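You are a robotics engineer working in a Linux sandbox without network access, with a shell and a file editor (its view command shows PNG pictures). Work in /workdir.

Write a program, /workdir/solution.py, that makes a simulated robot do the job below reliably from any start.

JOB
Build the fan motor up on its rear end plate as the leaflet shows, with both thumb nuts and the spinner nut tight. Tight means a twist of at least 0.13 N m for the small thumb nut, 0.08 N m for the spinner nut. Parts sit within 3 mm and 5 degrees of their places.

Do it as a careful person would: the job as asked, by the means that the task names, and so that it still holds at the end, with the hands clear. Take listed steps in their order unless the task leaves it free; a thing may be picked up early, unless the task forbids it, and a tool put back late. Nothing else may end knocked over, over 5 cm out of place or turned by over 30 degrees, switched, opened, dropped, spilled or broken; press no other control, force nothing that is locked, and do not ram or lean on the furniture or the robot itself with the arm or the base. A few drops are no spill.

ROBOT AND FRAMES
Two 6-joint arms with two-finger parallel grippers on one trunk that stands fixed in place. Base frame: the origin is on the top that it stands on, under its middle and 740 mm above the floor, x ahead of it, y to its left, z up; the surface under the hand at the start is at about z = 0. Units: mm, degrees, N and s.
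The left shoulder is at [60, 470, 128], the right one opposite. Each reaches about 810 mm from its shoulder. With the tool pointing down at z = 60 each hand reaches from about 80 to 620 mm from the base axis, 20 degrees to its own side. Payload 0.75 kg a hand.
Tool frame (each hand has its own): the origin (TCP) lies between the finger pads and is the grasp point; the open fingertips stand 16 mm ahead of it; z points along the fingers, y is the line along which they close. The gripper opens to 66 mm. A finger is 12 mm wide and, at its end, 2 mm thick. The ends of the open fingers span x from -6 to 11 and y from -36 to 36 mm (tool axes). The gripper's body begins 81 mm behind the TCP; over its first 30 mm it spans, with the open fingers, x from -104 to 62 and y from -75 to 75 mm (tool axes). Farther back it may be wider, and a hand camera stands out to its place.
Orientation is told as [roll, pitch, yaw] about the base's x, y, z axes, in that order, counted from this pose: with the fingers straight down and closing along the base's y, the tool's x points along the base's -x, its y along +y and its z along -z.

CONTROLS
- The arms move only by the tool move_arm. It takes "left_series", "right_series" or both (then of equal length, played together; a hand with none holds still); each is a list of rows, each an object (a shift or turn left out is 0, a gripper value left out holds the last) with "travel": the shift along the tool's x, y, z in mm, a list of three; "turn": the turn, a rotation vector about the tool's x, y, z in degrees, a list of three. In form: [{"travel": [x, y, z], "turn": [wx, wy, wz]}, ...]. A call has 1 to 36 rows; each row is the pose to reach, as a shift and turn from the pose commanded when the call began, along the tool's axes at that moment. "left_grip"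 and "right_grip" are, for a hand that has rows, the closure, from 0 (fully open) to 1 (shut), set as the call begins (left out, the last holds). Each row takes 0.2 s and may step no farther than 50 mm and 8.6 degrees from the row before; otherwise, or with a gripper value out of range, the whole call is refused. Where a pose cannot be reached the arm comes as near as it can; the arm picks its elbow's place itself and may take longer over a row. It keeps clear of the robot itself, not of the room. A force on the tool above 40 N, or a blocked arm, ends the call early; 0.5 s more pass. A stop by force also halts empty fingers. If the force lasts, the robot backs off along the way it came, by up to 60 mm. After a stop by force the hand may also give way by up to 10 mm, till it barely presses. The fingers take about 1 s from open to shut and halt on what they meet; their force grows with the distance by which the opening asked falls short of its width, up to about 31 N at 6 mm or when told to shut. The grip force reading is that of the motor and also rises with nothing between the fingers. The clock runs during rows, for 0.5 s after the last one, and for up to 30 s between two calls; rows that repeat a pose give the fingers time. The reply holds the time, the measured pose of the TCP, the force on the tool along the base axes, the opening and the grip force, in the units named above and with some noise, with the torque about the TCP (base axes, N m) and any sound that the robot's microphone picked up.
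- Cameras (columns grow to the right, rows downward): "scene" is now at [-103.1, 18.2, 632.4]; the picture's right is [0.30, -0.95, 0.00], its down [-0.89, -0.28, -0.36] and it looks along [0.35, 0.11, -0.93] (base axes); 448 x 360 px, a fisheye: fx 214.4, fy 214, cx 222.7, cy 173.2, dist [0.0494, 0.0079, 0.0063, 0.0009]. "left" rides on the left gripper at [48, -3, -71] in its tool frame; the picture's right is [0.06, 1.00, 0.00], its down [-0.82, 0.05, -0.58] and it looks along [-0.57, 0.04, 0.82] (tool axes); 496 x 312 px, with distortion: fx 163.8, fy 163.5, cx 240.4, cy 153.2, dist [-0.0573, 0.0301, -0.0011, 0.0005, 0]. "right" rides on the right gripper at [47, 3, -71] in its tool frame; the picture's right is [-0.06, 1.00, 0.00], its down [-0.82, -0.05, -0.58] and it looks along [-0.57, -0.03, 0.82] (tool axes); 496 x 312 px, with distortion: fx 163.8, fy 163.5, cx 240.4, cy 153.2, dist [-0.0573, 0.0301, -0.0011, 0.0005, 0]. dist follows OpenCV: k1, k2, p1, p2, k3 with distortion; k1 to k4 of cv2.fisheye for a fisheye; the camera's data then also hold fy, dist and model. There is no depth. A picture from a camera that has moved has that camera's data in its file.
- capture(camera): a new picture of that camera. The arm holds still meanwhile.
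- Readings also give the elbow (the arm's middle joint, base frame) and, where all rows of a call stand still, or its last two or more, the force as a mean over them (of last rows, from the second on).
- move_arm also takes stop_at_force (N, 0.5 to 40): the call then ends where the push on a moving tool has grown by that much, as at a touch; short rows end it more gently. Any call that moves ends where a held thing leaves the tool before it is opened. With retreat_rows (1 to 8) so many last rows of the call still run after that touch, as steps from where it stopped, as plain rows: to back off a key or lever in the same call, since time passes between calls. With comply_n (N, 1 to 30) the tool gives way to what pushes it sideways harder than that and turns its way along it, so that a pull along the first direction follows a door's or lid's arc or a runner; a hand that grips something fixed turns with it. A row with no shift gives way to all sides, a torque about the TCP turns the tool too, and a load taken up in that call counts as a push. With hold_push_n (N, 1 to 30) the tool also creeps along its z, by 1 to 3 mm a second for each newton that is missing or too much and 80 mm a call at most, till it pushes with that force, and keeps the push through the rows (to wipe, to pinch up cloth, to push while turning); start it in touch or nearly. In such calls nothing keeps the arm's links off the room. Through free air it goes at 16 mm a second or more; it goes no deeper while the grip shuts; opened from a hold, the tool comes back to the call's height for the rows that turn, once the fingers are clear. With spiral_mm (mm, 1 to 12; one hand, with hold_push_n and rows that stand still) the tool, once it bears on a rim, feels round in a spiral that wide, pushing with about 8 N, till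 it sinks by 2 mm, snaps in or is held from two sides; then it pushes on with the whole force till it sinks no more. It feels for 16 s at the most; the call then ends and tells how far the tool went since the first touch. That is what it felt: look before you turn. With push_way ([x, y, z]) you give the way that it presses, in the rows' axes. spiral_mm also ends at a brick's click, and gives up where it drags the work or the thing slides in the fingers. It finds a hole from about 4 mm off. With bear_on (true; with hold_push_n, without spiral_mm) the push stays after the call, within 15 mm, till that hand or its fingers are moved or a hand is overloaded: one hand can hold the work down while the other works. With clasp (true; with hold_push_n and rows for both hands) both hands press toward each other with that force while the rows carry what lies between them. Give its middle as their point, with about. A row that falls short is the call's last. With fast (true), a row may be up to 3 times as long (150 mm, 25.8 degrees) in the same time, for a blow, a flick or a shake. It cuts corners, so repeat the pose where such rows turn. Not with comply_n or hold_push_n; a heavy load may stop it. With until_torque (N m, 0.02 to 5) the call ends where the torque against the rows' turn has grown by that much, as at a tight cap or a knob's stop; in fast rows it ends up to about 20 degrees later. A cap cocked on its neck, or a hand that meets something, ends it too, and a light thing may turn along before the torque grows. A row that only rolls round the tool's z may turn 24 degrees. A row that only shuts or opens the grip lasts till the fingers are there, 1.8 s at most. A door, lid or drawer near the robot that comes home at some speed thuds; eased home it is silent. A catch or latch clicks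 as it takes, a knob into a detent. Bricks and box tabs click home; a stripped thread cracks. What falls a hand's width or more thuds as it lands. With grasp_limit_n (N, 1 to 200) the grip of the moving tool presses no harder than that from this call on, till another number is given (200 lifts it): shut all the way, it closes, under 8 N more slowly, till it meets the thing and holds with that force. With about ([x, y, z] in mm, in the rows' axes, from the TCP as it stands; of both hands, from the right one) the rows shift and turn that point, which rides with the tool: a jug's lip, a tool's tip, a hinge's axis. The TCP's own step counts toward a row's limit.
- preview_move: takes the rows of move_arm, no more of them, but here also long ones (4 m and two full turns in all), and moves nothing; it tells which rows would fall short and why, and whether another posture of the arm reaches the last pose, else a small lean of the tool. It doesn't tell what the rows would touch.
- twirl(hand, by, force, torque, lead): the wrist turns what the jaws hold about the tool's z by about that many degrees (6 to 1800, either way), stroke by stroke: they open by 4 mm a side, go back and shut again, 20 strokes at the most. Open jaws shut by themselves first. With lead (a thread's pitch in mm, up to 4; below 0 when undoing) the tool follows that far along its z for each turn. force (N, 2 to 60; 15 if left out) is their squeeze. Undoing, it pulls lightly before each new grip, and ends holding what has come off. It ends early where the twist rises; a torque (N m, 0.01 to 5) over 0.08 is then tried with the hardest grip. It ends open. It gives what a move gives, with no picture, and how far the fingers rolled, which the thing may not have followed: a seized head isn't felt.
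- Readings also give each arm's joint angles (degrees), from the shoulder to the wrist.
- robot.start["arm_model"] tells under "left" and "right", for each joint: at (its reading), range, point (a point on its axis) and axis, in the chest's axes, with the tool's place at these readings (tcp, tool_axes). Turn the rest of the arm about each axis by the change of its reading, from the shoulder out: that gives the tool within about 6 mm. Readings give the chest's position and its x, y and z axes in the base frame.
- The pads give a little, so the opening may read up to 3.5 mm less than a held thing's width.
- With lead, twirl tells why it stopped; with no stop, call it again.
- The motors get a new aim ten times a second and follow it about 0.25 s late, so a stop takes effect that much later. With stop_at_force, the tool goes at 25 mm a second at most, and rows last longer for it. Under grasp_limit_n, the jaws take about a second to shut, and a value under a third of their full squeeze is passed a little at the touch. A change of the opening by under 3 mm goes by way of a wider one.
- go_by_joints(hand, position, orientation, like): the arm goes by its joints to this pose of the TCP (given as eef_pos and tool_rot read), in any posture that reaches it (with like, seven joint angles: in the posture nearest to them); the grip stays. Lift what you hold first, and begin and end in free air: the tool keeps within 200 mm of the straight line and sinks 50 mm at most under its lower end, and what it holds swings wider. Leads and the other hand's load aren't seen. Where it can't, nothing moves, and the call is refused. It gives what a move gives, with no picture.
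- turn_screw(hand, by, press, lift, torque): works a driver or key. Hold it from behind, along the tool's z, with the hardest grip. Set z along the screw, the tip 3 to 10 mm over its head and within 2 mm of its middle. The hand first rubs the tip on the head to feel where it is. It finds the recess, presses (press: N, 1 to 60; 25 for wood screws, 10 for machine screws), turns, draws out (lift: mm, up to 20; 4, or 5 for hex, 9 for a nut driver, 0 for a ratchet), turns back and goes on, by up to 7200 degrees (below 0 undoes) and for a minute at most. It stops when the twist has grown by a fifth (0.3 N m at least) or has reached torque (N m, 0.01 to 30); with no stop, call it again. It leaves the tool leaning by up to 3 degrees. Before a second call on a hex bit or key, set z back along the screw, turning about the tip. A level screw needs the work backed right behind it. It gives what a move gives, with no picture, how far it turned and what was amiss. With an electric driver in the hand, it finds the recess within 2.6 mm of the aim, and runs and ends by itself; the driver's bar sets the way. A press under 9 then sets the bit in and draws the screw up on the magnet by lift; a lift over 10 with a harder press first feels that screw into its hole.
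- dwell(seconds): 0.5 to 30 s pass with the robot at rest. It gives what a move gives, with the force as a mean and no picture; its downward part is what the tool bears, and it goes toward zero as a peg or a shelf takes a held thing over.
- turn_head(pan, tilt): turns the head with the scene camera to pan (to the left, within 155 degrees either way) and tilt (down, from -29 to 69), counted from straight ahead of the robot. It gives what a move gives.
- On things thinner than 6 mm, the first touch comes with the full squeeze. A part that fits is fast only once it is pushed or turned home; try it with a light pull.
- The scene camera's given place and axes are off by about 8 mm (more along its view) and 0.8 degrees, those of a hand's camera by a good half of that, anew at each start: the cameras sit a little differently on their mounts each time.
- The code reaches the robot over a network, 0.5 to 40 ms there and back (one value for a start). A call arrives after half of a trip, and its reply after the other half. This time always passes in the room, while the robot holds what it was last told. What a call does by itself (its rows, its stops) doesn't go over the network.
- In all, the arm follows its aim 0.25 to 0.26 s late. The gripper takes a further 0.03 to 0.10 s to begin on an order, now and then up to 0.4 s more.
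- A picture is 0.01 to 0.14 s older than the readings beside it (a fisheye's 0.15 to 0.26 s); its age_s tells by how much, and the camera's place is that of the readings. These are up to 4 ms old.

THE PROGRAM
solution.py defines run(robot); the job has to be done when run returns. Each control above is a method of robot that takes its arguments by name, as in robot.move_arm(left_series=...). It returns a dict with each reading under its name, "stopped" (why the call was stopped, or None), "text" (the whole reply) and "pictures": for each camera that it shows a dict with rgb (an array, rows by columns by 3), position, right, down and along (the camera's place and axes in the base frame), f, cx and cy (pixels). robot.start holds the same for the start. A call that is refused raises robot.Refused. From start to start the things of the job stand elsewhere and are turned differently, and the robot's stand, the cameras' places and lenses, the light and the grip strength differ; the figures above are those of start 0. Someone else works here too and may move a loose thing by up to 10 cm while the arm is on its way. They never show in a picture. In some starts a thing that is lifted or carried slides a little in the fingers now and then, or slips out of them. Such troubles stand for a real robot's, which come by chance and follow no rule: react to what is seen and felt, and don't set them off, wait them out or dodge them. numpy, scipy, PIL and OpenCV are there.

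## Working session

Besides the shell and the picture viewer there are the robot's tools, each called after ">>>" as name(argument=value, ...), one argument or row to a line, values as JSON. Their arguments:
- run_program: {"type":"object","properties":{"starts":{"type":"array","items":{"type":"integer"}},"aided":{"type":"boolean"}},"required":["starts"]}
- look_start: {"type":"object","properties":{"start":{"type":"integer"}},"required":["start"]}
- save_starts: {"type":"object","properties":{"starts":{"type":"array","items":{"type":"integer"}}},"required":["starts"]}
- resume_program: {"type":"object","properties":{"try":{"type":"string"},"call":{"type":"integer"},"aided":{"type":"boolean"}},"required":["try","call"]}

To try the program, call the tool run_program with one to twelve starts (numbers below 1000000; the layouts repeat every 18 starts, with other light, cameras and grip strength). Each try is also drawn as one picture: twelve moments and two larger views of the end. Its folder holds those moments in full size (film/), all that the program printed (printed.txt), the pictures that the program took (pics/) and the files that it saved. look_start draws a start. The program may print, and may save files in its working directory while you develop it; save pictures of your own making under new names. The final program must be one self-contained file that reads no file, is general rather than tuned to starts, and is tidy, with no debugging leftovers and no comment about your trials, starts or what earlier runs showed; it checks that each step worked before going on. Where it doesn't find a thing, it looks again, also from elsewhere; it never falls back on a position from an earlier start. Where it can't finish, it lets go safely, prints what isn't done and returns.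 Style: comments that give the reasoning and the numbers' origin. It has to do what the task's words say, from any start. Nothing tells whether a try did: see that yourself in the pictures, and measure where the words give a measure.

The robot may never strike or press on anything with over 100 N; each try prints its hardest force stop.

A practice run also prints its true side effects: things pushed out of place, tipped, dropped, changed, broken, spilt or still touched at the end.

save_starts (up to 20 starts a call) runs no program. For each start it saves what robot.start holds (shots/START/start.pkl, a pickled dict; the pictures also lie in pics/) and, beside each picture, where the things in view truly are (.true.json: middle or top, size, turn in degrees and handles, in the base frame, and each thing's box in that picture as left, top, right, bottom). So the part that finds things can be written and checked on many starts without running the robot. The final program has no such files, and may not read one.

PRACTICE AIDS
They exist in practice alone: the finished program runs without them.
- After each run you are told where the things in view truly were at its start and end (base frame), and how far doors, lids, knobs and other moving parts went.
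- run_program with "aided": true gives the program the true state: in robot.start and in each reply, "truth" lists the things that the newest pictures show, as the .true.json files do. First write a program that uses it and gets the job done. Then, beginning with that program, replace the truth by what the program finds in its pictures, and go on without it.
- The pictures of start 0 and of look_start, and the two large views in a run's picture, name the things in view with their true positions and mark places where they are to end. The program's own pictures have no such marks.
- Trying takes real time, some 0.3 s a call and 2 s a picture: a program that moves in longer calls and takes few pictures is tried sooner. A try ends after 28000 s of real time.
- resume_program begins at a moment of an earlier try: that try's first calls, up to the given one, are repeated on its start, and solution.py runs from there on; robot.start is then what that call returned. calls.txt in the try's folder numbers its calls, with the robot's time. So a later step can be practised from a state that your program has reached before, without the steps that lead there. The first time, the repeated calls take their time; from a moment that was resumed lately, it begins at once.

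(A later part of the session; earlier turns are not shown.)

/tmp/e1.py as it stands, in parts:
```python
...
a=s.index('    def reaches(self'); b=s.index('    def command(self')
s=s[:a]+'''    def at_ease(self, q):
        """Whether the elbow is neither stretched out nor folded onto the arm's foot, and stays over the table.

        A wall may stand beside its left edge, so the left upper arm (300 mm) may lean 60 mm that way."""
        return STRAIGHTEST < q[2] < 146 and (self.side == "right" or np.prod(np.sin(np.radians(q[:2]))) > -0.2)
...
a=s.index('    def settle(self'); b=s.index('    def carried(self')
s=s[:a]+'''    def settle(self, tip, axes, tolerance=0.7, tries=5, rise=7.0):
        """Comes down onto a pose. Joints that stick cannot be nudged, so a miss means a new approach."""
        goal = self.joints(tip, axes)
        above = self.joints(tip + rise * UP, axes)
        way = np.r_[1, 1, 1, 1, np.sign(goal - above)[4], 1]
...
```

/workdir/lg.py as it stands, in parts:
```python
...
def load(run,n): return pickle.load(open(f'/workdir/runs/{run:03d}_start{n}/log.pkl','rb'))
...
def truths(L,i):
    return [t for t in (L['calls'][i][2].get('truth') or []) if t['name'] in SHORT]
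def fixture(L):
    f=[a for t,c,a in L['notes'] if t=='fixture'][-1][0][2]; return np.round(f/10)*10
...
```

```bash
cd /workdir; ls runs | tail -20; cat src/k_bench.py; grep -h "sink\|over\|peck\| low" runs/025_start0/log.txt 2>/dev/null | head -70
```

```text
023_start14
023_start15
023_start16
023_start2
023_start3
023_start5
023_start6
023_start7
023_start8
023_start9
024_start19
024_start22
024_start25
024_start27
025_start11
025_start15
025_start2
025_start22
025_start3
025_start6


# ------------------------------------------------------------------ planning

TABLE = np.array([[-40.0, -440.0], [620.0, 600.0]])     # the corners of what the hands can reach of it
WORK_YAW = -45.0        # against the rear plate: the fingers then open across the line of studs and shaft


def mid_table(tip):
    """The nearest point where the hand can turn, clear of the mast, the leaflet and the arms' feet."""
    return np.clip(tip, [200, -320, 0], [380, 320, 500])


def out_of_reach(places):
    """How far places lie beyond where the left hand, which builds the motor, grips with ease from above."""
    return np.linalg.norm(places - shoulder("left")[:2], axis=-1) - 550


@dataclass
class Grasp:
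    arm: Arm
    axes: np.ndarray
    opening: float
    direct: bool        # whether the part can go onto the motor in this grip
    room: float
    merit: float


class Bench:
    """What is known to stand where, and the ways of the hands among it."""

    def __init__(self):
        self.wanted = [step.kind for step in STEPS]     # the kinds that are still loose
        self.loose = {}                 # the parts found of them, with their merits
        self.built = []                 # the rear end plate and the parts on it
        self.tall = np.zeros((0, 3))    # spots on high things, such as the leaflets
        self.clutter = np.zeros((0, 2))     # edges of low things, such as the wooden rests
        self.doubted = []               # sightings that did not hold from near
        self.faint = []                 # parts that were taken for gone
        self.tried = []                 # parts, with the axes of the hand that went for them

    def place_of(self, step):
        return Thing(step.kind, self.built[0].at(*step.at, step.seat), self.built[0].axes)

    def things(self, without=None):
        return [thing for thing in self.built + list(self.loose) if thing is not without]

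    def obstacles(self, without=None):
        return np.vstack([OWN_PARTS, self.tall] + [thing.cloud() for thing in self.things(without)])

    def note_tall(self, points):
        for thing in self.things():
            points = points[~covers(thing, points, 12)]
        points = points[points[:, 2] > 30]
        # A spot with no neighbours is a mismatch.
        self.tall = points[KDTree(points).query_ball_point(points, 30, return_length=True) >= 3]

    def note_clutter(self, patch):
        # The table's grain stays under 0.3.
        edges = np.max([abs(patch.edges(level)) for level in (9, RAIL, 26)], axis=0)
        points = patch.place(np.argwhere(edges[::2, ::2] > 0.4) * 2)
        for thing in self.loose:
            points = points[~covers(thing, points, 10 if thing.kind.large else 6)]
        inside = ((self.clutter >= patch.low) & (self.clutter < patch.place(patch.size))).all(1)
        self.clutter = np.vstack([self.clutter[~inside], points])

    def missing(self, view):
        """The loose parts that a view should show well, and does not."""
        gone = []
        for thing in self.loose:
            if (np.linalg.norm(view.position - thing.position) < 320 and nearest_views([view], thing, 1)
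                    and not any(alike(thing, other) for other in self.faint)):
                others = [other for other in self.things(thing) if np.linalg.norm(other.position - thing.position) < 200]
                # Parts that are there score 0.4 or more, the bare table 0.3 at most.
                if (len(thing.edges(view, others)[0]) > 0.7 * len(thing.edges(view)[0])
                        and search(thing, [view], 5, others=others)[1] < 0.33):
                    gone.append(thing)
        return gone

    def carry_height(self, arm):
        """A height at which the fingertips, and what hangs below them, pass over all parts."""
        hang = arm.held.kind.grip + 0.3 * np.ptp(arm.held.cloud()[:, 0]) / 2 if arm.held else 0
        return max([170] + [thing.position[2] + thing.kind.height + 16 + hang for thing in self.things()])

    def room_at(self, arm, thing, axes, opening, obstacles):
        """How clear the hand stays as it comes to a part and grips it; None where it cannot get there."""
        tip, above = thing.at(z=thing.kind.grip), thing.at(z=thing.kind.height + 22)
        wrist, foot = (tip - axes[:, 2] * HAND)[:2], shoulder(arm.side)[:2]
        # The forearm, some 70 mm wide, must pass the mast, and the hand's body the low things.
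        if (not arm.reaches(tip, axes) or np.linalg.norm(np.linspace(foot, wrist, 40), axis=1).min() < 78
                or (tip + BODY_CORNERS @ axes.T)[..., 2].min() < 32):
            return None
        high = np.r_[tip[:2], 180]
        poses = [(tip, opening), (tip, thing.kind.width), (above, min(FULL_OPENING, thing.kind.width + 36))]
        poses += [(point, FULL_OPENING) for point in np.linspace(high, mid_table(high), 3)]
        return min(clearance(point, arm.leaned(point, axes), width, obstacles) for point, width in poses)

    def grasps(self, arm, thing, yaws, pitches, obstacles):
        kind = thing.kind
        obstacles = obstacles[np.linalg.norm(obstacles[:, :2] - thing.position[:2], axis=1) < 280]
        clutter = self.clutter[np.linalg.norm(self.clutter - thing.position[:2], axis=1) < 60] - thing.position[:2]
        for yaw in yaws:
            for pitch in pitches:
                axes = thing.axes @ tool_axes(yaw - thing.yaw(), pitch)
                for gap in (16, 9):
                    opening = min(FULL_OPENING, kind.width + gap)
                    room = self.room_at(arm, thing, axes, opening, obstacles)
                    if room is None:
                        break
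                    along, across = abs(clutter @ about_z(yaw)[:2, :2]).T
                    under = ((along < 10) & (across > kind.width / 2) & (across < opening / 2 + 8)).sum()
                    lowest = thing.at(z=kind.grip)[2] - abs(axes[2, 1]) * opening / 2 - abs(axes[2, 0]) * 6
                    direct = arm.side == "left" and pitch == 0
                    failures = sum(alike(thing, other) and abs(axes[:, 1] @ old[:, 1]) > 0.85 for other, old in self.tried)
                    # Room counts up to 9 mm; clutter under the fingers, a detour and an odd pose count against it.
                    merit = (min(room, 9) + 0.03 * room - 0.25 * under - 0.15 * abs(pitch) - 4 * (not direct) - 2 * (gap < 16)
                             + 2 * min(lowest, 0) - abs(arm.joints(thing.position, axes)[5]) / 120 - 3 * failures)
                    yield Grasp(arm, axes, opening, direct, room, merit)
                    if room > 7:
                        break

    def spots(self, thing, side):
        """Free places in this hand's reach. Those away from the motor and within the left hand's reach come first."""
        places = np.array([(x, y) for x in range(110, 430, 10) for y in range(-260, 400, 10)], float)
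        reach = np.linalg.norm(places - shoulder(side)[:2], axis=1)
        # Nearer to the left shoulder than 285 mm, the left hand cannot take a tall part from above.
        places = places[(reach > 240) & (reach < 570) & (np.linalg.norm(places - shoulder("left")[:2], axis=1) > 285)]
        radius = np.linalg.norm(thing.cloud()[:, :2] - thing.position[:2], axis=1).max()
        room = KDTree(np.vstack([self.obstacles(thing)[:, :2], self.clutter])).query(places)[0] - radius
        near = np.maximum(0, 150 - np.linalg.norm(places - self.built[0].position[:2], axis=1))
        merit = np.minimum(room, 40) - 0.3 * near - 0.02 * np.linalg.norm(places - thing.position[:2], axis=1)
        merit -= np.where(out_of_reach(places) > 0, 60 + out_of_reach(places), 0)
        return [places[i] for i in np.argsort(-merit) if room[i] > 4]
```

```bash
cd /workdir; cat dev.py | head -120; cat lg.py; cat t9.py; cat fake.py
```

```text
import glob,pickle,json,sys,time
for _f in sorted(glob.glob('/workdir/src/*.py')): exec(compile(open(_f).read(),_f,'exec'))
from tools import truth,start,plot,sheet
np.set_printoptions(precision=2,suppress=True,linewidth=200)
def oldviews(files,errors):
    V=[]
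    for f in files:
        for l in pickle.load(open(f,'rb')):
            s=l.get('side','left')
            if l['pic'] and s!='scene':
                r=l['r']; o=r[s+'_tool_rot']; v=View(l['pic'],errors[s],inverse(s,np.array(r[s+'_eef_pos']),tool_axes(o[2],o[1],o[0])),r[s+'_grip_width']); v.tag=l['tag']; V.append(v)
    return V
def level(v,centre,z,half,res=0.25):
    g=np.arange(-half,half,res); P=np.stack(np.broadcast_arrays(centre[0]-g[:,None],centre[1]-g[None,:],z),-1)
    return sample(v.rgb,v.project(P),cv2.INTER_CUBIC)
def draw(v,pts,k=5,box=None,gamma=.75):
    uv=v.project(pts) if pts.shape[-1]==3 else pts
    if box is None:
        c=(uv.min(0)+uv.max(0))/2; h=max((uv.max(0)-uv.min(0)).max()/2+8,15); box=(c[0]-h,c[1]-h,2*h,2*h); k=k/(2*h) if k>20 else k
    M=np.array([[k,0,-box[0]*k],[0,k,-box[1]*k]],float)
    im=cv2.warpAffine((255*(v.rgb/255.)**gamma).astype(np.uint8),M,(int(round(box[2]*k)),int(round(box[3]*k))),flags=cv2.INTER_CUBIC)
    for p in (uv-box[:2])*k: cv2.circle(im,tuple(int(x) for x in np.round(p*8)),7,(0,255,0),-1,cv2.LINE_AA,3)
    return im
def newlog(path,errors=None):
    if errors is None:
        E=pickle.load(open('/workdir/exp/err1.pkl','rb')); errors={s:Errors(s,E[s]) for s in E}
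    out=[]
    for e in pickle.load(open(path,'rb')):
        if len(e)==5: v=View(e[1],errors[e[2]],e[3],e[4]); v.tag=e[0]; v.fit=None; out.append(v)
        elif e[0]=='fit': out[-1].fit=e[1]
    return out
def crop(v,p,h,size=400,pts=None):
    c=v.project(np.array([p],float))[0]; d=np.linalg.norm(v.position-p); r=h*164/d*1.15
    return cv2.resize(draw(v,np.zeros((0,2)) if pts is None else pts,size/(2*r),(c[0]-r,c[1]-r,2*r,2*r)),(size,size))
STARTS=[0,1,2,4,6,9,10,12,13,14,16,17]
COUNT={k:{BEARING:2,SLEEVE:4,WASHER:2,NUT:2}.get(k,1) for k in KINDS}
def survey(n):
    E,pts=pickle.load(open(f'/workdir/exp/cal{n}.pkl','rb')); err={s:Errors(s,E[s]) for s in E}
    return newlog(f'/workdir/runs/017_start{n}/log.pkl',err),err,pts
KIND={"motor bearing":BEARING,"stud sleeve":SLEEVE,"wound stator":STATOR,"motor rotor":ROTOR,"shaft spacer":SPACER,"front end plate":PLATE,"fibre washer":WASHER,"small thumb nut":NUT,"drive collar":COLLAR,"fan impeller":IMPELLER,"spinner nut":SPINNER}
EXTRA={0:[('spinner',197,-98)],4:[('sleeve',341,278)],6:[('nut',159,-141)],9:[('washer',458,283),('washer',421,282)],10:[('sleeve',288,350),('washer',381,343),('washer',347,333)],12:[('bearing',96,210),('bearing',74,162),('sleeve',512,305),('spacer',169,288)],13:[('sleeve',168,-87),('spacer',89,233),('nut',137,34)],17:[('washer',371,300),('nut',109,41)],1:[('spinner',113,-5)]}
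def parts(n): return [(KIND[t['name']],*t['centre'][:2]) for t in truth(n) if t['name'] in KIND]+[(globals()[k.upper()],x,y) for k,x,y in EXTRA.get(n,[])]
from lg import load,truths,near,SHORT
from PIL import Image
BY={k.name:k for k in KINDS}
def th(p): return Thing(BY[p[1]],p[2],p[3])
class Run:
    def __init__(s,run,n):
        s.L=load(run,n); s.dir=f'/workdir/runs/{run:03d}_start{n}'; s.notes=s.L['notes']; s.calls=s.L['calls']; s.n=n
        s.pics=dict(zip([i for i,c in enumerate(s.calls) if c[0]=='capture'],sorted([f for f in glob.glob(s.dir+'/pics/*.png') if '/000_' not in f],key=lambda f:int(f.split('/')[-1].split('_')[0]))))
        s.err={k:Errors(k,v) for k,v in [a for t,c,a in s.notes if t=='errors'][0][0]}
        s.fix=th([a for t,c,a in s.notes if t=='fixture'][-1][0]); s.true=np.array([min((260,310),key=lambda x:abs(x-s.fix.position[0])),round((s.fix.position[1]-30)/50)*50+30,30.])
    def q(s,i,side='left'):
        r=s.calls[i][2]
        while side+'_eef_pos' not in r: i-=1; r=s.calls[i][2]
        o=r[side+'_tool_rot']; return inverse(side,np.array(r[side+'_eef_pos']),tool_axes(o[2],o[1],o[0])),r[side+'_grip_width']
    def tip(s,i,side='left'):
        p,a=s.err[side].tool(s.q(i,side)[0]); return p+a@TIP,a
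    def view(s,i):
        side=s.calls[i][1]['camera']; f=s.pics[i][:-4]; p=json.load(open(f+'.json')); p['rgb']=np.array(Image.open(f+'.png').convert('RGB'))
        return View(p,s.err[side],*s.q(i,side))
    def steps(s):
        out=[]
        for t,c,a in s.notes:
            if t=='STEP': out.append([])
            if out: out[-1].append((t,c,a))
        return out
def label(im,text): cv2.putText(im,text,(4,16),0,.5,(255,255,0),1,cv2.LINE_AA); return im
import pickle, numpy as np
np.set_printoptions(precision=2,suppress=True,linewidth=220)
def load(run,n): return pickle.load(open(f'/workdir/runs/{run:03d}_start{n}/log.pkl','rb'))
SHORT={"motor bearing":'bearing',"stud sleeve":'sleeve',"wound stator":'stator',"motor rotor":'rotor',"shaft spacer":'spacer',"front end plate":'plate',"fibre washer":'washer',"small thumb nut":'nut',"drive collar":'collar',"fan impeller":'impeller',"spinner nut":'spinner'}
def truths(L,i):
    return [t for t in (L['calls'][i][2].get('truth') or []) if t['name'] in SHORT]
def fixture(L):
    f=[a for t,c,a in L['notes'] if t=='fixture'][-1][0][2]; return np.round(f/10)*10
def near(L,i,r=45):
    f=fixture(L)
    return ' '.join('%s(%.0f,%.0f,%.0f%s)'%(SHORT[t['name']],*(np.array(t['centre'])-f),' t%.0f'%t['tilt'] if t.get('tilt',0)>1.5 else '') for t in sorted(truths(L,i),key=lambda t:t['centre'][2]) if np.linalg.norm((np.array(t['centre'])-f)[:2])<r and t['centre'][2]>15)
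from lg import *
import sys
run=int(sys.argv[1])
# per insertion: true offset of the part at the moment "held" before "over", vs. outcome
for n in map(int,sys.argv[2:]):
    L=load(run,n); step=None; out=[]
    for tag,call,a in L['notes']:
        if tag=='STEP':
            if out: print(n,' '.join(out))
            step=a[0]; out=['%d %-8s'%(call,step.split()[-1] if 'spinner' not in step else 'spinner')]
        elif tag=='over': out.append('o%.1f'%np.hypot(*a[0][:2]))
        elif tag=='stuck': out.append('STUCK%.0f'%a[0])
        elif tag=='spiral': out.append('sp%.0f'%a[0])
        elif tag=='at seat': out.append('seat(%.1f,%.1f,%.1f)'%tuple(a[0]))
        elif tag=='inspect': out.append('[%.2f %.2f c%.1f]'%tuple(a[3:6]))
        elif tag=='TROUBLE': out.append('!'+a[0][:28].replace(' ','_'))
    print(n,' '.join(out))
"""Kinematic stand-in for the robot: tests control flow and planning."""
import os,sys
exec(open('/workdir/dev.py').read())
n=int(sys.argv[1]); os.makedirs(f'/tmp/fake{n}',exist_ok=True); os.chdir(f'/tmp/fake{n}')
exec(open('/workdir/exp/log.py').read())
V,ERR,PTS=survey(n)
cache=f'/workdir/exp/fk{n}.pkl'
if not os.path.exists(cache):
    found=find(Patch(V,*TABLE),[FIXTURE]+[s.kind for s in STEPS],{},[],[])
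    pickle.dump([(t.kind.name,t.position,t.axes,m) for t,m in found.items()],open(cache,'wb'))
BY={k.name:k for k in KINDS}
FOUND={Thing(BY[k],p,a):m for k,p,a,m in pickle.load(open(cache,'rb'))}
class Refused(Exception): pass
class Fake:
    Refused=Refused
    def __init__(s):
        st=start(n); s.cmd={}; s.open={'left':66.,'right':66.}; s.t=0; s.q={}; s.worst={}; s.odd={}; s.turned=0
        for k in SIGN:
            r=st[k+'_tool_rot']; s.cmd[k]=(np.array(st[k+'_eef_pos']),tool_axes(r[2],r[1],r[0])); s.q[k]=inverse(k,*s.cmd[k])
        s.start=s.reply()
    def reply(s,stopped=None,m=0.08):
        r=dict(stopped=stopped,text='',time=s.t,pictures={k:V[0].picture for k in SIGN})
        for k in SIGN:
            p,a=forward(k,s.q[k]); r[k+'_eef_pos']=p; r[k+'_tool_rot']=Rotation.from_matrix(a@DOWN).as_euler('xyz',degrees=True)
            r[k+'_grip_width']=s.open[k]; r[k+'_grip_force']=0; r[k+'_force']=[0,0,0]; r[k+'_moment']=[0,0,m]
        return r
    def capture(s,camera): return s.reply()
    def to(s,k,p,a):
        q=inverse(k,p,a); q=q+np.array([0,.45,.45,0,0,0])*gravity(k,q)
        if abs(q[5])>175 or q[4]>128 or q[2]<12: print('LIMIT',k,q,LOG['notes'][-1][0])
        s.q[k]=np.clip(s.q[k],q-SLACK,q+SLACK)
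        if k=='left' and np.prod(np.sin(np.radians(q[:2])))<-.23 or q[2]>149: s.odd[k,LOG['notes'][-1][0] if LOG['notes'] else '']=q.round()
        arm=JOB.arms[k]; p,a=arm.errors.tool(s.q[k]); tip=p+a@TIP; lift=-tip[2]
        if arm.held and s.open[k]<arm.held.kind.width:
            h=arm.held.out_of(tip,a); st=STEP[0]; on=np.linalg.norm((h.position-JOB.bench.built[0].position)[:2])<40 and h.kind is st.kind
            floor=(JOB.bench.built[0].position[2]+st.seat+st.thread if on else min(h.kind.feet))+max(0,-h.kind.grip)
            lift=floor-h.position[2]
            if on and s.turned>30: s.q[k]=arm.joints(tip+lift*UP,a)
        if lift>0: s.q[k]=arm.joints(tip+lift*UP,a)
    def move_arm(s,**o):
        k='left' if 'left_series' in o else 'right'; rows=o[k+'_series']; arm=JOB.arms[k]; p0,a0=s.cmd[k]; last=np.zeros(6); stopped=None; m=.08
        if not 0<len(rows)<=36: raise Refused('rows %d'%len(rows))
        if k+'_grip' in o:
            w=66*(1-o[k+'_grip']); s.open[k]=w
            if not(k=='right' and STEP[0] and STEP[0].kind is SPINNER and JOB.brought): s.open[k]=max(w,TARGET[0].width-.5)
        things=[t for t in JOB.bench.things() if t is not TARGET[1]]; cloud=np.vstack([OWN_PARTS,JOB.bench.tall]+[t.cloud() for t in things])
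        for r in rows:
            row=np.r_[r.get('travel',[0,0,0]),r.get('turn',[0,0,0])]; d=turn_between(turn(last[3:]),turn(row[3:]))
            if np.linalg.norm(row[:3]-last[:3])>50 or np.linalg.norm(d)>(24 if not row[:5].any() else 8.6): raise Refused('step %s %s'%(row,last))
            last=row; s.cmd[k]=(p0+a0@row[:3],a0@turn(row[3:])); s.to(k,*s.cmd[k]); s.t+=.2
            p,a=arm.errors.tool(s.q[k]); c=clearance(p+a@TIP,a,s.open[k],cloud)
            if c<0:
                key=(STEP[0].kind.name if STEP[0] else '',[x[0] for x in LOG['notes']][-1] if LOG['notes'] else '',k); s.worst[key]=min(s.worst.get(key,9),round(float(c),1))
        s.t+=.5
        if STEP[0] and STEP[0].thread and last[5]>0 and not last[:5].any() and s.open[k]<STEP[0].kind.width:
            s.turned+=last[5]; m+=min(.2,.02*max(s.turned-2160,0))
        return s.reply(stopped,m)
STEP=[None]; TARGET=[SLEEVE,None]
def fit(t,*a,**k): return t,.6
def search(t,*a,**k): return t,.6
def colour_misfit(*a): return 1.
def blade_gap(*a): return np.random.uniform(-36,36)
Bench.missing=lambda s,v:[]
_ar=across_rail
def across_rail(views,t): return _ar(V,t)
class Calibration:
    def __init__(s,v,e): s.points=PTS
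    def add_landmarks(s,t): pass
def find(patch,wanted,known,fixed,doubted): return dict(FOUND) if FIXTURE in wanted else dict(JOB.bench.loose)
_nc=Bench.note_clutter
Bench.note_clutter=lambda s,p:_nc(s,Patch(V,*TABLE)) if not len(s.clutter) else None
_pick=Handling.pick
def pick(s,t,g): TARGET[:]=t.kind,t; _pick(s,t,g); TARGET[1]=None
Handling.pick=pick
_att=Assembly.attempt
def att(s,step):
    STEP[0]=step; R.turned=0
    if not any(t.kind is step.kind for t in s.bench.loose): print('hidden',step.kind.name); s.bench.loose[Thing(step.kind,(*s.bench.spots(Thing(step.kind,(200,200,0)),'left')[0],0))]=.6
    _att(s,step)
Assembly.attempt=att
_init=Assembly.__init__
def init(s,r):
    global JOB
    _init(s,r); JOB=s
Assembly.__init__=init
R=Fake(); t0=time.time(); run(R); print(n,'time %.0f calls %d cpu %.0f'%(R.t,len(LOG['calls']),time.time()-t0),'near:',R.worst,'odd:',R.odd)
```

```bash
cd /workdir; grep -h "sink\|over\|peck\| low\|tug" runs/025_start3/log.txt | cut -c1-150 | head -75
```

```text
.112 178s sink [ 0.71 -0.32  1.2 ] 100.37 [1.50 -0.70 2.80]
.113 179s sink [-0.38  0.27  0.7 ] 98.06 [-0.40 0.30 1.30]
.114 180s sink [-0.09 -0.18  0.9 ] 95.96 [0.40 0.40 2.20]
.115 181s sink [ 0.74 -0.49  1.09] 94.06 [0.70 0.00 1.10]
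.116 181s sink [-0.07 -0.32 -0.11] 90.95 [-0.40 -0.10 1.80]
.117 182s sink [ 0.22 -0.84  0.59] 88.54 [1.00 0.40 1.70]
.118 183s sink [ 0.09 -0.31  0.4 ] 85.94 [-0.40 0.80 2.80]
118 183s peck [0 0] [0.68 1.07 0.49] 58.26 [ -1.07   0.82 -58.26] [333.00 157.00 89.00 -137.00 0] [-0.40 0.80 2.80]
.124 193s sink [-0.09  0.29  0.3 ] 98.87 [1.30 -0.50 2.20]
.125 193s sink [ 0.34 -0.58  0.9 ] 96.77 [-0.20 -0.50 1.90]
.126 194s sink [ 0.07 -0.19  2.5 ] 96.27 [0.80 0.20 9.70]
126 194s peck [1.50 0] [-0.61 -0.18 -0.11] 68.60 [  1.43  -0.65 -68.6 ] [330.00 157.00 99.00 -137.00 0] [0.80 0.20 9.70]
.131 202s sink [-0.41  0.21  0.7 ] 99.46 [1.10 0.80 2.00]
.132 202s sink [-0.44  0.44 -0.31] 96.15 [0.10 -0.20 1.70]
.133 203s sink [-0.21  0.1   1.9 ] 95.05 [1.80 1.00 6.20]
.134 204s sink [0.1  0.25 2.7 ] 94.75 [0.80 -0.30 9.10]
134 204s peck [-1.50 0] [0.38 0.14 0.08] 67.08 [ -0.92   0.49 -67.08] [333.00 156.00 98.00 -137.00 1] [0.80 -0.30 9.10]
.138 210s sink [ 0.38 -0.19 -0.01] 99.06 [0.60 -1.50 1.20]
.139 211s sink [ 0.29 -0.41  0.3 ] 96.36 [0.20 1.10 5.70]
.140 211s sink [ 0.26 -0.43  3.  ] 96.36 [0.20 1.50 9.00]
140 211s peck [0 -1.50] [ 0.3  -0.47  0.38] 68.69 [ -1.47  -1.72 -68.69] [332.00 155.00 99.00 -137.00 0] [0.20 1.50 9.00]
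.145 219s sink [ 0.18 -0.4   0.8 ] 98.96 [1.20 0.50 1.20]
.146 220s sink [ 0.57 -0.73  0.59] 96.55 [0.70 -0.50 2.70]
.147 220s sink [ 0.45 -0.85  1.89] 95.44 [-0.30 0.10 2.90]
.148 221s sink [ 0.12 -0.52  2.8 ] 95.24 [-0.30 1.00 6.50]
148 221s peck [0 1.50] [ 0.29  0.47 -0.52] 67.56 [ -1.46   1.49 -67.56] [334.00 157.00 98.00 -137.00 0] [-0.30 1.00 6.50]
.173 258s sink [-0.   -0.22  0.7 ] 99.80 [1.20 0.60 1.90]
.174 258s sink [-0.21  0.2   0.7 ] 97.50 [1.50 -0.30 2.40]
.175 259s sink [-0.22  0.    1.4 ] 95.90 [1.90 -0.90 5.30]
.176 260s sink [0.24 0.07 1.91] 94.81 [2.60 0.20 3.70]
.177 260s sink [0.07 0.39 0.79] 92.60 [1.00 0.50 0.60]
.178 261s sink [ 0.21 -0.   -0.21] 89.39 [0.90 1.20 2.40]
.179 262s sink [-0.12  0.01 -0.1 ] 86.29 [0.20 0.30 3.20]
179 262s peck [0 0] [-0.4   0.26  0.26] 58.45 [  0.69  -0.01 -58.45] [287.00 203.00 88.00 -136.00 0] [0.20 0.30 3.20]
.182 266s sink [-0.41  0.51  0.5 ] 99.10 [1.10 -0.50 1.50]
.183 267s sink [-0.33  0.26 -0.3 ] 95.80 [0.30 0.00 3.20]
.184 268s sink [-0.49 -0.07  0.7 ] 93.50 [0.80 -0.20 2.30]
.185 268s sink [-0.16  0.07  0.7 ] 91.19 [-0.10 -0.40 2.00]
.186 269s sink [0.02 0.02 0.9 ] 89.10 [0.40 0.10 1.90]
.187 270s sink [-0.4  -0.09  1.5 ] 87.59 [1.70 0.60 2.40]
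.188 270s sink [-0.44  0.18  0.89] 85.49 [0.30 -0.30 2.60]
188 270s peck [0 1] [ 0.13 -0.12 -0.23] 57.65 [  1.15   0.45 -57.65] [287.00 203.00 88.00 -136.00 0] [0.30 -0.30 2.60]
.191 275s sink [ 0.57 -0.9  -0.11] 98.47 [1.20 -0.10 1.70]
.192 275s sink [ 0.27 -0.75  1.5 ] 96.97 [0.10 1.10 7.80]
.193 276s sink [ 0.23 -0.71  3.  ] 96.97 [-0.80 0.80 8.30]
193 276s peck [-1 0] [-0.26  0.51 -0.25] 69.13 [ -2.01  -0.45 -69.13] [288.00 201.00 99.00 -136.00 1] [-0.80 0.80 8.30]
.196 280s sink [ 0.56 -1.01  0.09] 98.38 [-0.30 -0.20 2.00]
.197 281s sink [ 0.18 -0.33  1.7 ] 97.08 [0.60 0.60 6.80]
.198 281s sink [ 0.09 -0.27  3.  ] 97.08 [-0.40 0.70 10.30]
198 281s peck [0 -1] [-0.32  0.15 -0.55] 69.24 [ -0.65  -1.45 -69.24] [286.00 201.00 99.00 -136.00 1] [-0.40 0.70 10.30]
.201 285s sink [-0.23  0.21 -0.7 ] 98.50 [1.40 0.00 1.30]
.202 286s sink [ 0.38 -0.72  0.7 ] 96.20 [1.40 0.70 3.20]
.203 287s sink [ 0.74 -0.6   2.51] 95.71 [0.90 1.10 8.20]
203 287s peck [1.30 0] [-0.16  0.08  0.37] 67.88 [  0.31  -0.08 -67.88] [287.00 203.00 98.00 -136.00 1] [0.90 1.10 8.20]
224 316s over [-0.29 -0.    0.66] [0. 0.]
.225 317s sink [ 0.47 -1.    1.49] 107.17 [1.10 0.60 2.50]
.226 318s sink [-0.5   0.33  0.9 ] 103.57 [-0.10 0.20 2.70]
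.227 318s sink [0.99 0.54 1.81] 100.87 [2.60 0.60 5.10]
.228 319s sink [0.49 0.27 3.96] 100.77 [1.30 0.90 9.90]
229 319s low -1.04 [0.69 0.21] 
232 322s tug 1.39 [2.80 -0.90 -16.70]
```

```bash
cd /workdir; cat src/i_room.py; sed -n 1,60p src/b_kin.py; cat exp/short.py; cat t17.py; grep -h "let go\|after\|mounted\|spun" runs/025_start3/log.txt; ls exp
```

```text
# ---------------------------------------------------------------- clearances

def box(x, y, z):
    return np.array([(a, b, c) for a in x for b in y for c in z], float)


# The hand's outline, counted from the middle between the fingertips. A finger (y from its pad) is
# measured from pictures; the body is as the robot's data give it.
FINGER = hull(np.array([(x, y, z) for xs, ys, z in [((-6, 6), (0, 2), 0.5), ((-18, 13), (3, 18), -35),
                                                    ((-28, 26), (5, 28), -58), ((-28, 26), (5, 28), -96)]
                        for x in xs for y in ys], float))
BODY_CORNERS = np.array([box((-30, 26), (-76, 76), (-150, -88)), box((-108, 0), (-30, 30), (-160, -94)),
                         box((20, 66), (-15, 15), (-105, -88)), box((41, 66), (-15, 15), (-105, -70)),
                         box((-40, 40), (-40, 40), (-260, -120))])
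BODY = [hull(corners) for corners in BODY_CORNERS]


def clearance(tip, axes, opening, cloud):
    """How near the hand comes to a cloud of points (below 0: it would hit one)."""
    local = (cloud - tip) @ axes
    local = local[(abs(local[:, :2]) < 150).all(1) & (local[:, 2] < 40)]
    if not len(local):
        return 40.0
    mirrored = np.c_[local[:, 0], abs(local[:, 1]) - opening / 2, local[:, 2]]
    return min(40.0, *[(points @ normals.T - offsets).max(1).min()
                       for points, (normals, offsets) in [(mirrored, FINGER)] + [(local, body) for body in BODY]])


def post(x, y, radius, top):
    return np.vstack([circle((x, y), radius, z, 10.0)[:, :3] for z in np.arange(top, 0, -15.0)])


# The robot's own mast and the feet of its arms.
OWN_PARTS = np.vstack([post(0, 0, 60, 12), post(0, 0, 45, 45), post(0, 0, 30, 450)]
                      + [post(60, y, 110, 20) for y in (-470, 470)]
                      + [post(60, y, 60, 170) for y in (-470, 470)])


# ---------------------------------------------------------------- kinematics

DOWN = np.diag([-1.0, 1.0, -1.0])       # tool axes at orientation [0, 0, 0]
# Link lengths, from robot.start["arm_model"].
UPPER_ARM = np.array([59.55, 0.0, 300.0])
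FOREARM = 300.0
HAND = 200.0
TIP = np.array([3.3, 0.45, 16.0])       # the middle between the fingertips, in the tool frame
FULL_OPENING = 66.0
SIGN = {"left": 1, "right": -1}


def turn(vector):
    """Rotation matrix of a rotation vector in degrees."""
    return Rotation.from_rotvec(vector, degrees=True).as_matrix()


def turn_between(a, b):
    """Rotation vector in degrees (outer frame) that takes the axes a to b."""
    return Rotation.from_matrix(b @ a.T).as_rotvec(degrees=True)


def about_y(angle):
    c, s = np.cos(np.radians(angle)), np.sin(np.radians(angle))
    return np.array([[c, 0, s], [0, 1, 0], [-s, 0, c]])


def about_z(angle):
    c, s = np.cos(np.radians(angle)), np.sin(np.radians(angle))
    return np.array([[c, -s, 0], [s, c, 0], [0, 0, 1]])


def tool_axes(yaw, pitch=0.0, roll=0.0):
    return Rotation.from_euler("xyz", [roll, pitch, yaw], degrees=True).as_matrix() @ DOWN


def wrap(angle, period=360.0):
    return (angle + period / 2) % period - period / 2


def shoulder(side):
    return np.array([60.0, 470.0 * SIGN[side], 128.0])


def forward(side, q):
    """Tool position and axes for six joint angles."""
    s = SIGN[side]
    axes = about_z(-s * q[0]) @ about_y(q[1])
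    elbow = shoulder(side) + axes @ UPPER_ARM
    axes = axes @ about_y(q[2])
    wrist = elbow + axes[:, 2] * FOREARM
    axes = axes @ about_z(-s * q[3]) @ about_y(q[4]) @ about_z(-s * q[5])
    return wrist + axes[:, 2] * HAND, axes


def inverse(side, position, axes):
    """Joint angles, elbow up. Beyond its reach the arm comes out straight."""
    s = SIGN[side]
_attempt = Assembly.attempt
def attempt(self, step):
    if step is STEPS[1]:
        raise KeyboardInterrupt
    _attempt(self, step)
def run_short(robot, run=run):
    try: run(robot)
    except KeyboardInterrupt: pickle.dump(LOG, open("log.pkl", "wb"))
Assembly.attempt = attempt
run = run_short
from dev import *
run=int(sys.argv[1])
for n in map(int,sys.argv[2:]):
    R=Run(run,n)
    st=[s for s in R.steps() if 'spinner' in s[0][2][0]][0]
    k=0
    for t,c,a in st:
        if t in('stroke','blocker','blocked','tighten','started'):
            k+=1
            if k>22: break
            T={}
            for i in range(c-2,c+1):
                for x in R.calls[i][2].get('truth') or []:
                    if x['name'] in SHORT and np.linalg.norm(np.array(x['centre'])[:2]-R.true[:2])<15 and x['centre'][2]>80: T[SHORT[x['name']]]=(x['centre'][2],x['yaw'],x['tilt'])
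            print(n,c,t,T,R.calls[c][2].get('right_force'))
150 223s let go [333.00 157.00 31.00 -125.00 0]
153 226s after [333.00 157.00 31.00 -125.00 0]
205 289s let go [287.00 203.00 31.00 -153.00 0]
208 292s after [287.00 203.00 31.00 -153.00 0]
235 325s mounted [333.00 157.00 102.00 158.00 0] [333.00 157.00 31.00 -125.00 0]
333 505s spun [333.00 157.00 96.00 -134.00 0]
arm1.py
ba1.pkl
base.py
cal0.pkl
cal1.pkl
cal10.pkl
cal12.pkl
cal13.pkl
cal14.pkl
cal16.pkl
cal17.pkl
cal2.pkl
cal4.pkl
cal6.pkl
cal9.pkl
cand0.pkl
cand1.pkl
cand10.pkl
cand12.pkl
cand13.pkl
cand14.pkl
cand16.pkl
cand17.pkl
cand2.pkl
cand4.pkl
cand6.pkl
cand9.pkl
common.py
err1.pkl
fk0.pkl
fk1.pkl
fk10.pkl
fk12.pkl
fk13.pkl
fk14.pkl
fk16.pkl
fk17.pkl
fk2.pkl
fk4.pkl
fk6.pkl
fk9.pkl
found0.pkl
found1.pkl
found10.pkl
found12.pkl
found13.pkl
found2.pkl
found4.pkl
found6.pkl
found9.pkl
log.py
manip.py
nut.py
nut2.py
short.py
survey.py
t.py
```

```bash
cd /workdir; grep -A12 "blocker" runs/023_start2/log.txt | cut -c1-330 | head -30; grep "tighten\|again" runs/023_start2/log.txt | tail -6 | cut -c1-500; grep -n "def blade_gap" -A22 src/*.py; grep -n "class Blades" -A22 src/e_shapes.py
```

```text
1403 2504s blocker -103.18 [ 41.16   8.68 126.71 105.26  47.71  44.35]
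.1404 2506s said hardest press of base, trunk or arm so far: 36 N
1405 2506s blocked [ 0.54  0.06 -0.97] [-3.00 -3.20 2.30]
.1406 2509s said hardest press of base, trunk or arm so far: 36 N
.1406 2509s resettle [-1.47 -0.67 12.26]
.1407 2511s said hardest press of base, trunk or arm so far: 36 N
.1408 2513s said hardest press of base, trunk or arm so far: 36 N
.1409 2515s said hardest press of base, trunk or arm so far: 36 N
.1410 2517s said hardest press of base, trunk or arm so far: 36 N
.1411 2526s said hardest press of base, trunk or arm so far: 36 N
.1413 2526s stroke 0 0.08 23.10 [ 1.48 -1.35  2.19] None 
.1414 2526s said hardest press of base, trunk or arm so far: 36 N
.1415 2530s said hardest press of base, trunk or arm so far: 36 N
--
1606 3076s blocker -98.34 [ 40.49   9.13 126.01 104.31  48.23  44.8 ]
.1607 3078s said hardest press of base, trunk or arm so far: 36 N
1608 3078s blocked [ 1.27  0.7  -0.12] [-1.40 -3.00 1.30]
.1609 3082s said hardest press of base, trunk or arm so far: 36 N
.1610 3084s said hardest press of base, trunk or arm so far: 36 N
.1610 3084s resettle [ 0.4   0.35 20.88]
.1611 3086s said hardest press of base, trunk or arm so far: 36 N
.1612 3096s said hardest press of base, trunk or arm so far: 36 N
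.1614 3096s stroke 0 0.06 23.20 [ 1.55 -1.63  0.07] None 
.1615 3096s said hardest press of base, trunk or arm so far: 36 N
.1616 3100s said hardest press of base, trunk or arm so far: 36 N
.1616 3100s resettle [-2.18  0.58  0.72]
.1617 3102s said hardest press of base, trunk or arm so far: 36 N
--
1815 3656s blocker -93.60 [ 39.97   9.29 125.71 103.47  48.33  45.15]
.1816 3658s said hardest press of base, trunk or arm so far: 36 N
1213 2158s again [0.12 0.07 0.07 0.05]
1251 2192s tighten [0.08 0.07 0.08 0.06 0.04 0.07] [0.1  0.05 0.09 0.14 0.15 0.07 0.07 0.07 0.09 0.07 0.1  0.1  0.02 0.06 0.1  0.09 0.13] 15.80 24.00 
1255 2196s again [0.09 0.08 0.10 0.05]
1315 2351s spiral 26.38 stopped in row 2 (left hand): it sank and bears again, or is held from two sides; the commanded pose is now the measured one
1317 2362s spiral -12.97 stopped in row 2 (left hand): it sank and bears again, or is held from two sides; the commanded pose is now the measured one
1369 2457s spiral -9.81 stopped in row 2 (left hand): it sank and bears again, or is held from two sides; the commanded pose is now the measured one
src/j_find.py:159:def blade_gap(view, impeller):
src/j_find.py-160-    """The direction (degrees) of a gap between the impeller's five blades."""
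src/j_find.py-161-    points = circle(CENTRE, 52, 6, 2.0)[:, :3] + impeller.position
src/j_find.py-162-    points = points[view.shows(points)]
src/j_find.py-163-    red, green, _ = np.log(sample(view.rgb, view.project(points)) + 8.0).T
src/j_find.py-164-    angles = np.arctan2(*(points - impeller.position).T[1::-1])
src/j_find.py-165-    # The blades are blue-green, and nothing under them is.
src/j_find.py-166-    return np.angle((np.exp(5j * angles) * (red - green - np.mean(red - green))).sum(), deg=True) / 5
87:class Blades(Prism):
88-    """The disc that fan blades sweep: it hides things and is in the way, but has no edges to be seen."""
89-
90-    def edges(self, eye, spacing):
91-        return []
92-
93-    def frame(self):
94-        return [circle(self.at, self.corner * part, z, 4.0) for part in (1, 0.75, 0.5) for z in (self.bottom, self.top)]
95-
96-
97-class Dome(Solid):
98-    """The upper half of an upright spheroid."""
99-
100-    def __init__(self, width, bottom, top):
101-        self.top = top
102-        self.radii, self.centre = np.array([width / 2, width / 2, top - bottom]), bottom * UP
103-        rings = [circle((0, 0), np.cos(tilt), np.sin(tilt), 0.4)[:, :3] for tilt in (0, 0.4, 0.8, 1.2)]
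104-        super().__init__(*hull(np.vstack(rings + [UP]) * self.radii + self.centre))
105-
106-    def edges(self, eye, spacing):
107-        # Scaled to a unit ball, its outline is the circle where the lines of sight graze it.
108-        eye = (eye - self.centre) / self.radii
109-        distance = np.linalg.norm(eye)
```

```bash
cd /workdir; for n in 2 8; do awk '/STEP spinner/{f=1} f' runs/023_start$n/log.txt | grep "tighten\|stroke" | head -24 | cut -c1-420; done; python t17.py 23 8 | cut -c1-200 | head -24
```

```text
.1413 2526s stroke 0 0.08 23.10 [ 1.48 -1.35  2.19] None 
.1421 2544s stroke 1 0.04 22.80 [ 2.62 -0.08  3.95] None 
.1427 2562s stroke 2 0.10 23.00 [ 2.47 -0.03  2.87] None 
.1432 2577s stroke 3 0.08 23.20 [ 2.   -0.76  1.96] None 
.1437 2592s stroke 4 0.06 22.70 [ 2.12 -0.38  2.75] None 
.1442 2608s stroke 5 0.05 23.20 [ 2.96 -0.46  2.05] None 
.1450 2629s stroke 6 0.07 23.10 [ 2.46 -0.27  4.36] None 
.1455 2644s stroke 7 0.06 23.00 [ 2.37 -0.05  4.06] None 
.1460 2660s stroke 8 0.10 23.00 [ 2.73 -0.11  4.25] None 
.1464 2673s stroke 9 0.09 22.70 [ 2.25 -0.35  4.95] None 
.1470 2689s stroke 10 0.05 23.00 [ 2.55 -0.49  3.35] None 
.1477 2708s stroke 11 0.07 22.80 [ 2.42 -0.38  4.05] None 
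.1482 2723s stroke 12 0.06 22.80 [ 2.73 -0.52  3.54] None 
.1487 2739s stroke 13 0.07 23.20 [1.66 0.64 2.95] None 
.1493 2756s stroke 14 0.07 23.10 [ 2.98 -0.7   3.05] None 
.1498 2771s stroke 15 0.08 23.00 [ 2.16 -0.01  2.67] None 
.1503 2786s stroke 16 0.07 23.00 [ 2.31 -0.13  2.76] None 
.1508 2801s stroke 17 0.04 22.70 [1.89 0.44 3.75] None 
.1515 2820s stroke 18 0.03 22.70 [ 2.63 -0.46  2.46] None 
.1521 2838s stroke 19 0.07 22.70 [ 1.55 -0.12  3.24] None 
.1527 2855s stroke 20 0.04 22.90 [ 2.11 -0.45  3.06] None 
.1533 2871s stroke 21 0.09 22.90 [ 2.33 -0.48  2.05] None 
.1538 2886s stroke 22 0.07 22.90 [ 2.48 -0.29  3.85] None 
.1543 2900s stroke 23 0.10 23.20 [ 2.19 -0.42  3.47] None 
.1242 2175s stroke 0 0.09 23.00 [ 2.62 -0.75  1.68] None 
.1249 2192s stroke 1 0.04 22.90 [ 3.31 -1.34  1.78] None 
.1255 2210s stroke 2 0.07 22.70 [ 3.06 -0.9   3.2 ] None 
.1261 2226s stroke 3 0.09 22.80 [ 3.43 -0.93  1.89] None 
.1267 2244s stroke 4 0.07 22.80 [ 2.76 -1.29  2.7 ] None 
.1272 2259s stroke 5 0.11 22.80 [ 3.46 -1.58  1.7 ] None 
.1278 2276s stroke 6 0.08 22.60 [ 3.34 -0.73  2.49] None 
.1283 2291s stroke 7 0.08 22.90 [ 3.58 -1.13  3.3 ] None 
.1288 2307s stroke 8 0.09 22.70 [ 3.12 -0.99  4.07] None 
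.1293 2324s stroke 9 0.10 23.00 [ 2.86 -1.16  3.3 ] None 
.1302 2347s stroke 10 0.14 22.60 [ 2.61 -1.23  2.78] None 
.1309 2365s stroke 11 0.09 22.80 [ 3.15 -0.72  3.89] None 
.1314 2380s stroke 12 0.08 22.50 [ 2.8  -0.9   3.87] None 
.1319 2395s stroke 13 0.09 22.50 [ 3.38 -1.23  3.  ] None 
.1324 2411s stroke 14 0.05 22.90 [ 3.31 -1.04  4.17] None 
.1329 2428s stroke 15 0.09 22.70 [ 2.92 -0.9   2.28] None 
.1334 2445s stroke 16 0.02 22.70 [ 3.24 -1.53  2.98] None 
.1339 2461s stroke 17 0.10 22.50 [ 2.52 -1.02  3.39] None 
.1344 2479s stroke 18 0.05 22.70 [ 3.2  -1.46  3.67] None 
.1350 2496s stroke 19 0.07 22.70 [ 3.37 -1.34  3.  ] None 
.1355 2513s stroke 20 0.09 22.80 [ 3.77 -1.21  2.66] None 
.1361 2529s stroke 21 0.09 22.70 [ 3.56 -1.37  3.59] None 
.1366 2545s stroke 22 0.05 22.80 [ 2.85 -1.42  3.09] None 
.1372 2562s stroke 23 0.10 22.60 [ 3.31 -0.82  3.78] None 
8 1226 started {'rotor': (85.0, 82.0, 1), 'plate': (86.0, -91.0, 0), 'collar': (114.0, -23.0, 0), 'impeller': (130.0, -36.0, 0), 'spinner': (158.0, -39.0, 1)} None
8 1233 blocker {'rotor': (85.0, 82.0, 0), 'plate': (86.0, -91.0, 0), 'collar': (114.0, -22.0, 1), 'impeller': (130.0, -35.0, 1), 'spinner': (158.0, -38.0, 0)} None
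8 1235 blocked {'rotor': (85.0, 82.0, 0), 'plate': (86.0, -91.0, 0), 'collar': (114.0, -22.0, 1), 'impeller': (130.0, -35.0, 1), 'spinner': (158.0, -38.0, 0)} None
8 1242 stroke {'rotor': (85.0, 72.0, 1), 'plate': (86.0, -91.0, 0), 'collar': (114.0, -28.0, 0), 'impeller': (130.0, -40.0, 0), 'spinner': (157.0, 35.0, 0)} None
8 1249 stroke {'rotor': (85.0, 24.0, 1), 'plate': (86.0, -91.0, 0), 'collar': (114.0, -44.0, 0), 'impeller': (130.0, -39.0, 0), 'spinner': (157.0, 110.0, 1)} None
8 1255 stroke {'rotor': (85.0, -18.0, 1), 'plate': (86.0, -91.0, 0), 'collar': (114.0, -60.0, 1), 'impeller': (130.0, -39.0, 1), 'spinner': (156.0, -177.0, 1)} None
8 1261 stroke {'rotor': (85.0, -31.0, 0), 'plate': (86.0, -91.0, 0), 'collar': (114.0, -63.0, 0), 'impeller': (130.0, -40.0, 0), 'spinner': (155.0, -104.0, 0)} None
8 1267 stroke {'rotor': (85.0, -50.0, 1), 'plate': (86.0, -91.0, 0), 'collar': (114.0, -72.0, 1), 'impeller': (130.0, -39.0, 1), 'spinner': (154.0, -31.0, 1)} None
8 1272 stroke {'rotor': (85.0, -87.0, 1), 'plate': (86.0, -91.0, 0), 'collar': (114.0, -85.0, 0), 'impeller': (130.0, -39.0, 0), 'spinner': (154.0, 42.0, 1)} None
8 1278 stroke {'rotor': (85.0, -126.0, 1), 'plate': (86.0, -91.0, 0), 'collar': (114.0, -101.0, 1), 'impeller': (130.0, -40.0, 1), 'spinner': (153.0, 114.0, 1)} None
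8 1283 stroke {'rotor': (85.0, 5.0, 1), 'plate': (86.0, -91.0, 0), 'collar': (114.0, 138.0, 1), 'impeller': (130.0, -39.0, 1), 'spinner': (153.0, -173.0, 1)} None
8 1288 stroke {'rotor': (85.0, 79.0, 0), 'plate': (86.0, -91.0, 0), 'collar': (114.0, 0.0, 0), 'impeller': (130.0, -40.0, 0), 'spinner': (153.0, -100.0, 0)} None
8 1293 stroke {'rotor': (85.0, 152.0, 1), 'plate': (86.0, -91.0, 0), 'collar': (114.0, -128.0, 0), 'impeller': (130.0, -40.0, 0), 'spinner': (153.0, -27.0, 1)} None
8 1302 stroke {'rotor': (85.0, -135.0, 0), 'plate': (86.0, -91.0, 0), 'collar': (114.0, 91.0, 1), 'impeller': (130.0, -40.0, 1), 'spinner': (153.0, 45.0, 0)} None
8 1309 stroke {'rotor': (85.0, -62.0, 0), 'plate': (86.0, -91.0, 0), 'collar': (114.0, -49.0, 0), 'impeller': (130.0, -40.0, 0), 'spinner': (153.0, 119.0, 0)} None
8 1314 stroke {'rotor': (85.0, 11.0, 1), 'plate': (86.0, -91.0, 0), 'collar': (114.0, 163.0, 1), 'impeller': (130.0, -40.0, 1), 'spinner': (153.0, -169.0, 1)} None
8 1319 stroke {'rotor': (85.0, 84.0, 0), 'plate': (86.0, -91.0, 0), 'collar': (114.0, 14.0, 0), 'impeller': (130.0, -40.0, 0), 'spinner': (153.0, -95.0, 0)} None
8 1324 stroke {'rotor': (85.0, 157.0, 1), 'plate': (86.0, -91.0, 0), 'collar': (114.0, -124.0, 0), 'impeller': (130.0, -40.0, 0), 'spinner': (153.0, -23.0, 1)} None
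8 1329 stroke {'rotor': (85.0, -130.0, 0), 'plate': (86.0, -91.0, 0), 'collar': (114.0, 101.0, 0), 'impeller': (130.0, -40.0, 0), 'spinner': (153.0, 50.0, 0)} None
8 1334 stroke {'rotor': (85.0, -57.0, 0), 'plate': (86.0, -91.0, 0), 'collar': (114.0, -23.0, 0), 'impeller': (130.0, -40.0, 0), 'spinner': (153.0, 123.0, 0)} None
8 1339 stroke {'rotor': (85.0, 15.0, 0), 'plate': (86.0, -91.0, 0), 'collar': (114.0, -156.0, 0), 'impeller': (130.0, -40.0, 0), 'spinner': (153.0, -165.0, 0)} None
8 1344 stroke {'rotor': (85.0, 88.0, 1), 'plate': (86.0, -91.0, 0), 'collar': (114.0, 72.0, 0), 'impeller': (130.0, -40.0, 0), 'spinner': (153.0, -92.0, 1)} None
```

View /workdir/start0/pics/000_scene.png

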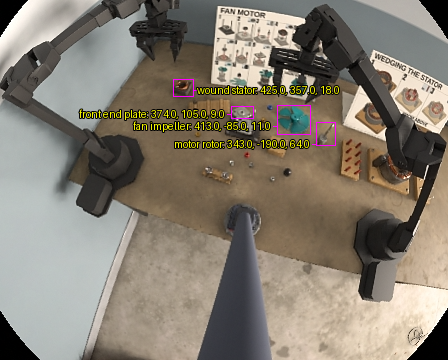

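```bash
cd /workdir; cat > t23.py <<'E'
from lg import *
for n in (2,3,6,11,15,22):
    L=load(25,n); N=L['notes']
    i0=[c for t,c,a in N if t=='tug'][-1]; f=fixture(L)
    def yaw(i):
        ts=[t for t in truths(L,i) if t['name']=='small thumb nut' and t['centre'][2]>80]
        return (ts[0]['yaw'],ts[0]['centre'][2]) if ts else None
    print(n,[yaw(i) for i in range(i0-5,i0+2)])
    print('   ',[(a[0],a[4]-a[-1][-1,1] if False else round(a[4]-a[-1][-1,1])) for t,c,a in N if t=='variant'], [a[3] for t,c,a in N if t=='variant'][0])
E
python t23.py
```

```text
2 [(-157.0, 106.0), (-157.0, 105.0), (-157.0, 105.0), (144.0, 102.0), (144.0, 102.0), (144.0, 102.0), (144.0, 102.0)]
    [([0, 0, -2.5, 6], -163), ([0, 0, -2.5, 6], -163), ([0, 0, -2.5, 14], -163), ([0, 6, -2.5, 12], -163), ([0, -6, -2.5, 12], -163), ([0, 12, -2.5, 11], -163), ([0, 0, -7, 14], -170)] 24.1
3 [(-143.0, 102.0), (-143.0, 102.0), (-143.0, 102.0), (158.0, 102.0), (157.0, 102.0), (158.0, 102.0), (158.0, 102.0)]
    [([0, 0, -2.5, 6], -135), ([0, 0, -2.5, 6], -135), ([0, 0, -2.5, 14], -144), ([0, 6, -2.5, 12], -144), ([0, -6, -2.5, 12], -144), ([0, 12, -2.5, 11], -144), ([0, 0, -7, 14], -144), ([0, 0, 7, 14], -144), ([15, 0, -4, 13], -144), ([-15, 0, 4, 13], -144), ([-30, 0, 2.5, 14], -144), ([-45, 0, 0, 14], -144), ([0, 0, -2.5, 6], -144)] 32.9
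6 [(-3.0, 102.0), (-3.0, 102.0), (-3.0, 102.0), (-62.0, 102.0), (-62.0, 102.0), (-62.0, 102.0), (-62.0, 102.0)]
    [([0, 0, -2.5, 6], 7), ([0, 0, -2.5, 6], -3), ([0, 0, -2.5, 14], -3), ([0, 6, -2.5, 12], -3), ([0, -6, -2.5, 12], -3), ([0, 12, -2.5, 11], -3), ([0, 0, -7, 14], -3)] 25.3
11 [(-12.0, 102.0), (-12.0, 102.0), (-12.0, 102.0), (-71.0, 102.0), (-71.0, 102.0), (-71.0, 102.0), (-72.0, 102.0)]
    [([0, 0, -2.5, 6], -12), ([0, 0, -2.5, 6], -12), ([0, 0, -2.5, 14], -12), ([0, 6, -2.5, 12], -12), ([0, -6, -2.5, 12], -12), ([0, 12, -2.5, 11], -12), ([0, 0, -7, 14], -12)] 33.1
15 [(116.0, 103.0), (116.0, 102.0), (116.0, 102.0), (57.0, 102.0), (57.0, 102.0), (57.0, 102.0), (57.0, 102.0)]
    [([0, 0, -2.5, 6], 125), ([0, 0, -2.5, 6], 119), ([0, 0, -2.5, 14], 116), ([0, 6, -2.5, 12], 116), ([0, -6, -2.5, 12], 116), ([0, 12, -2.5, 11], 116), ([0, 0, -7, 14], 116)] 33.3
22 [(77.0, 102.0), (77.0, 102.0), (77.0, 102.0), (17.0, 102.0), (17.0, 102.0), (17.0, 102.0), (17.0, 102.0)]
    [([0, 0, -2.5, 6], 87), ([0, 0, -2.5, 6], 77), ([0, 0, -2.5, 14], 77), ([0, 6, -2.5, 12], 77), ([0, -6, -2.5, 12], 77), ([0, 12, -2.5, 11], 77), ([0, 0, -7, 14], 77), ([0, 0, 7, 14], 77), ([15, 0, -4, 13], 77), ([-15, 0, 4, 13], 77), ([-30, 0, 2.5, 14], 77), ([-45, 0, 0, 14], 77), ([0, 0, -2.5, 6], 77)] 33.5
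```

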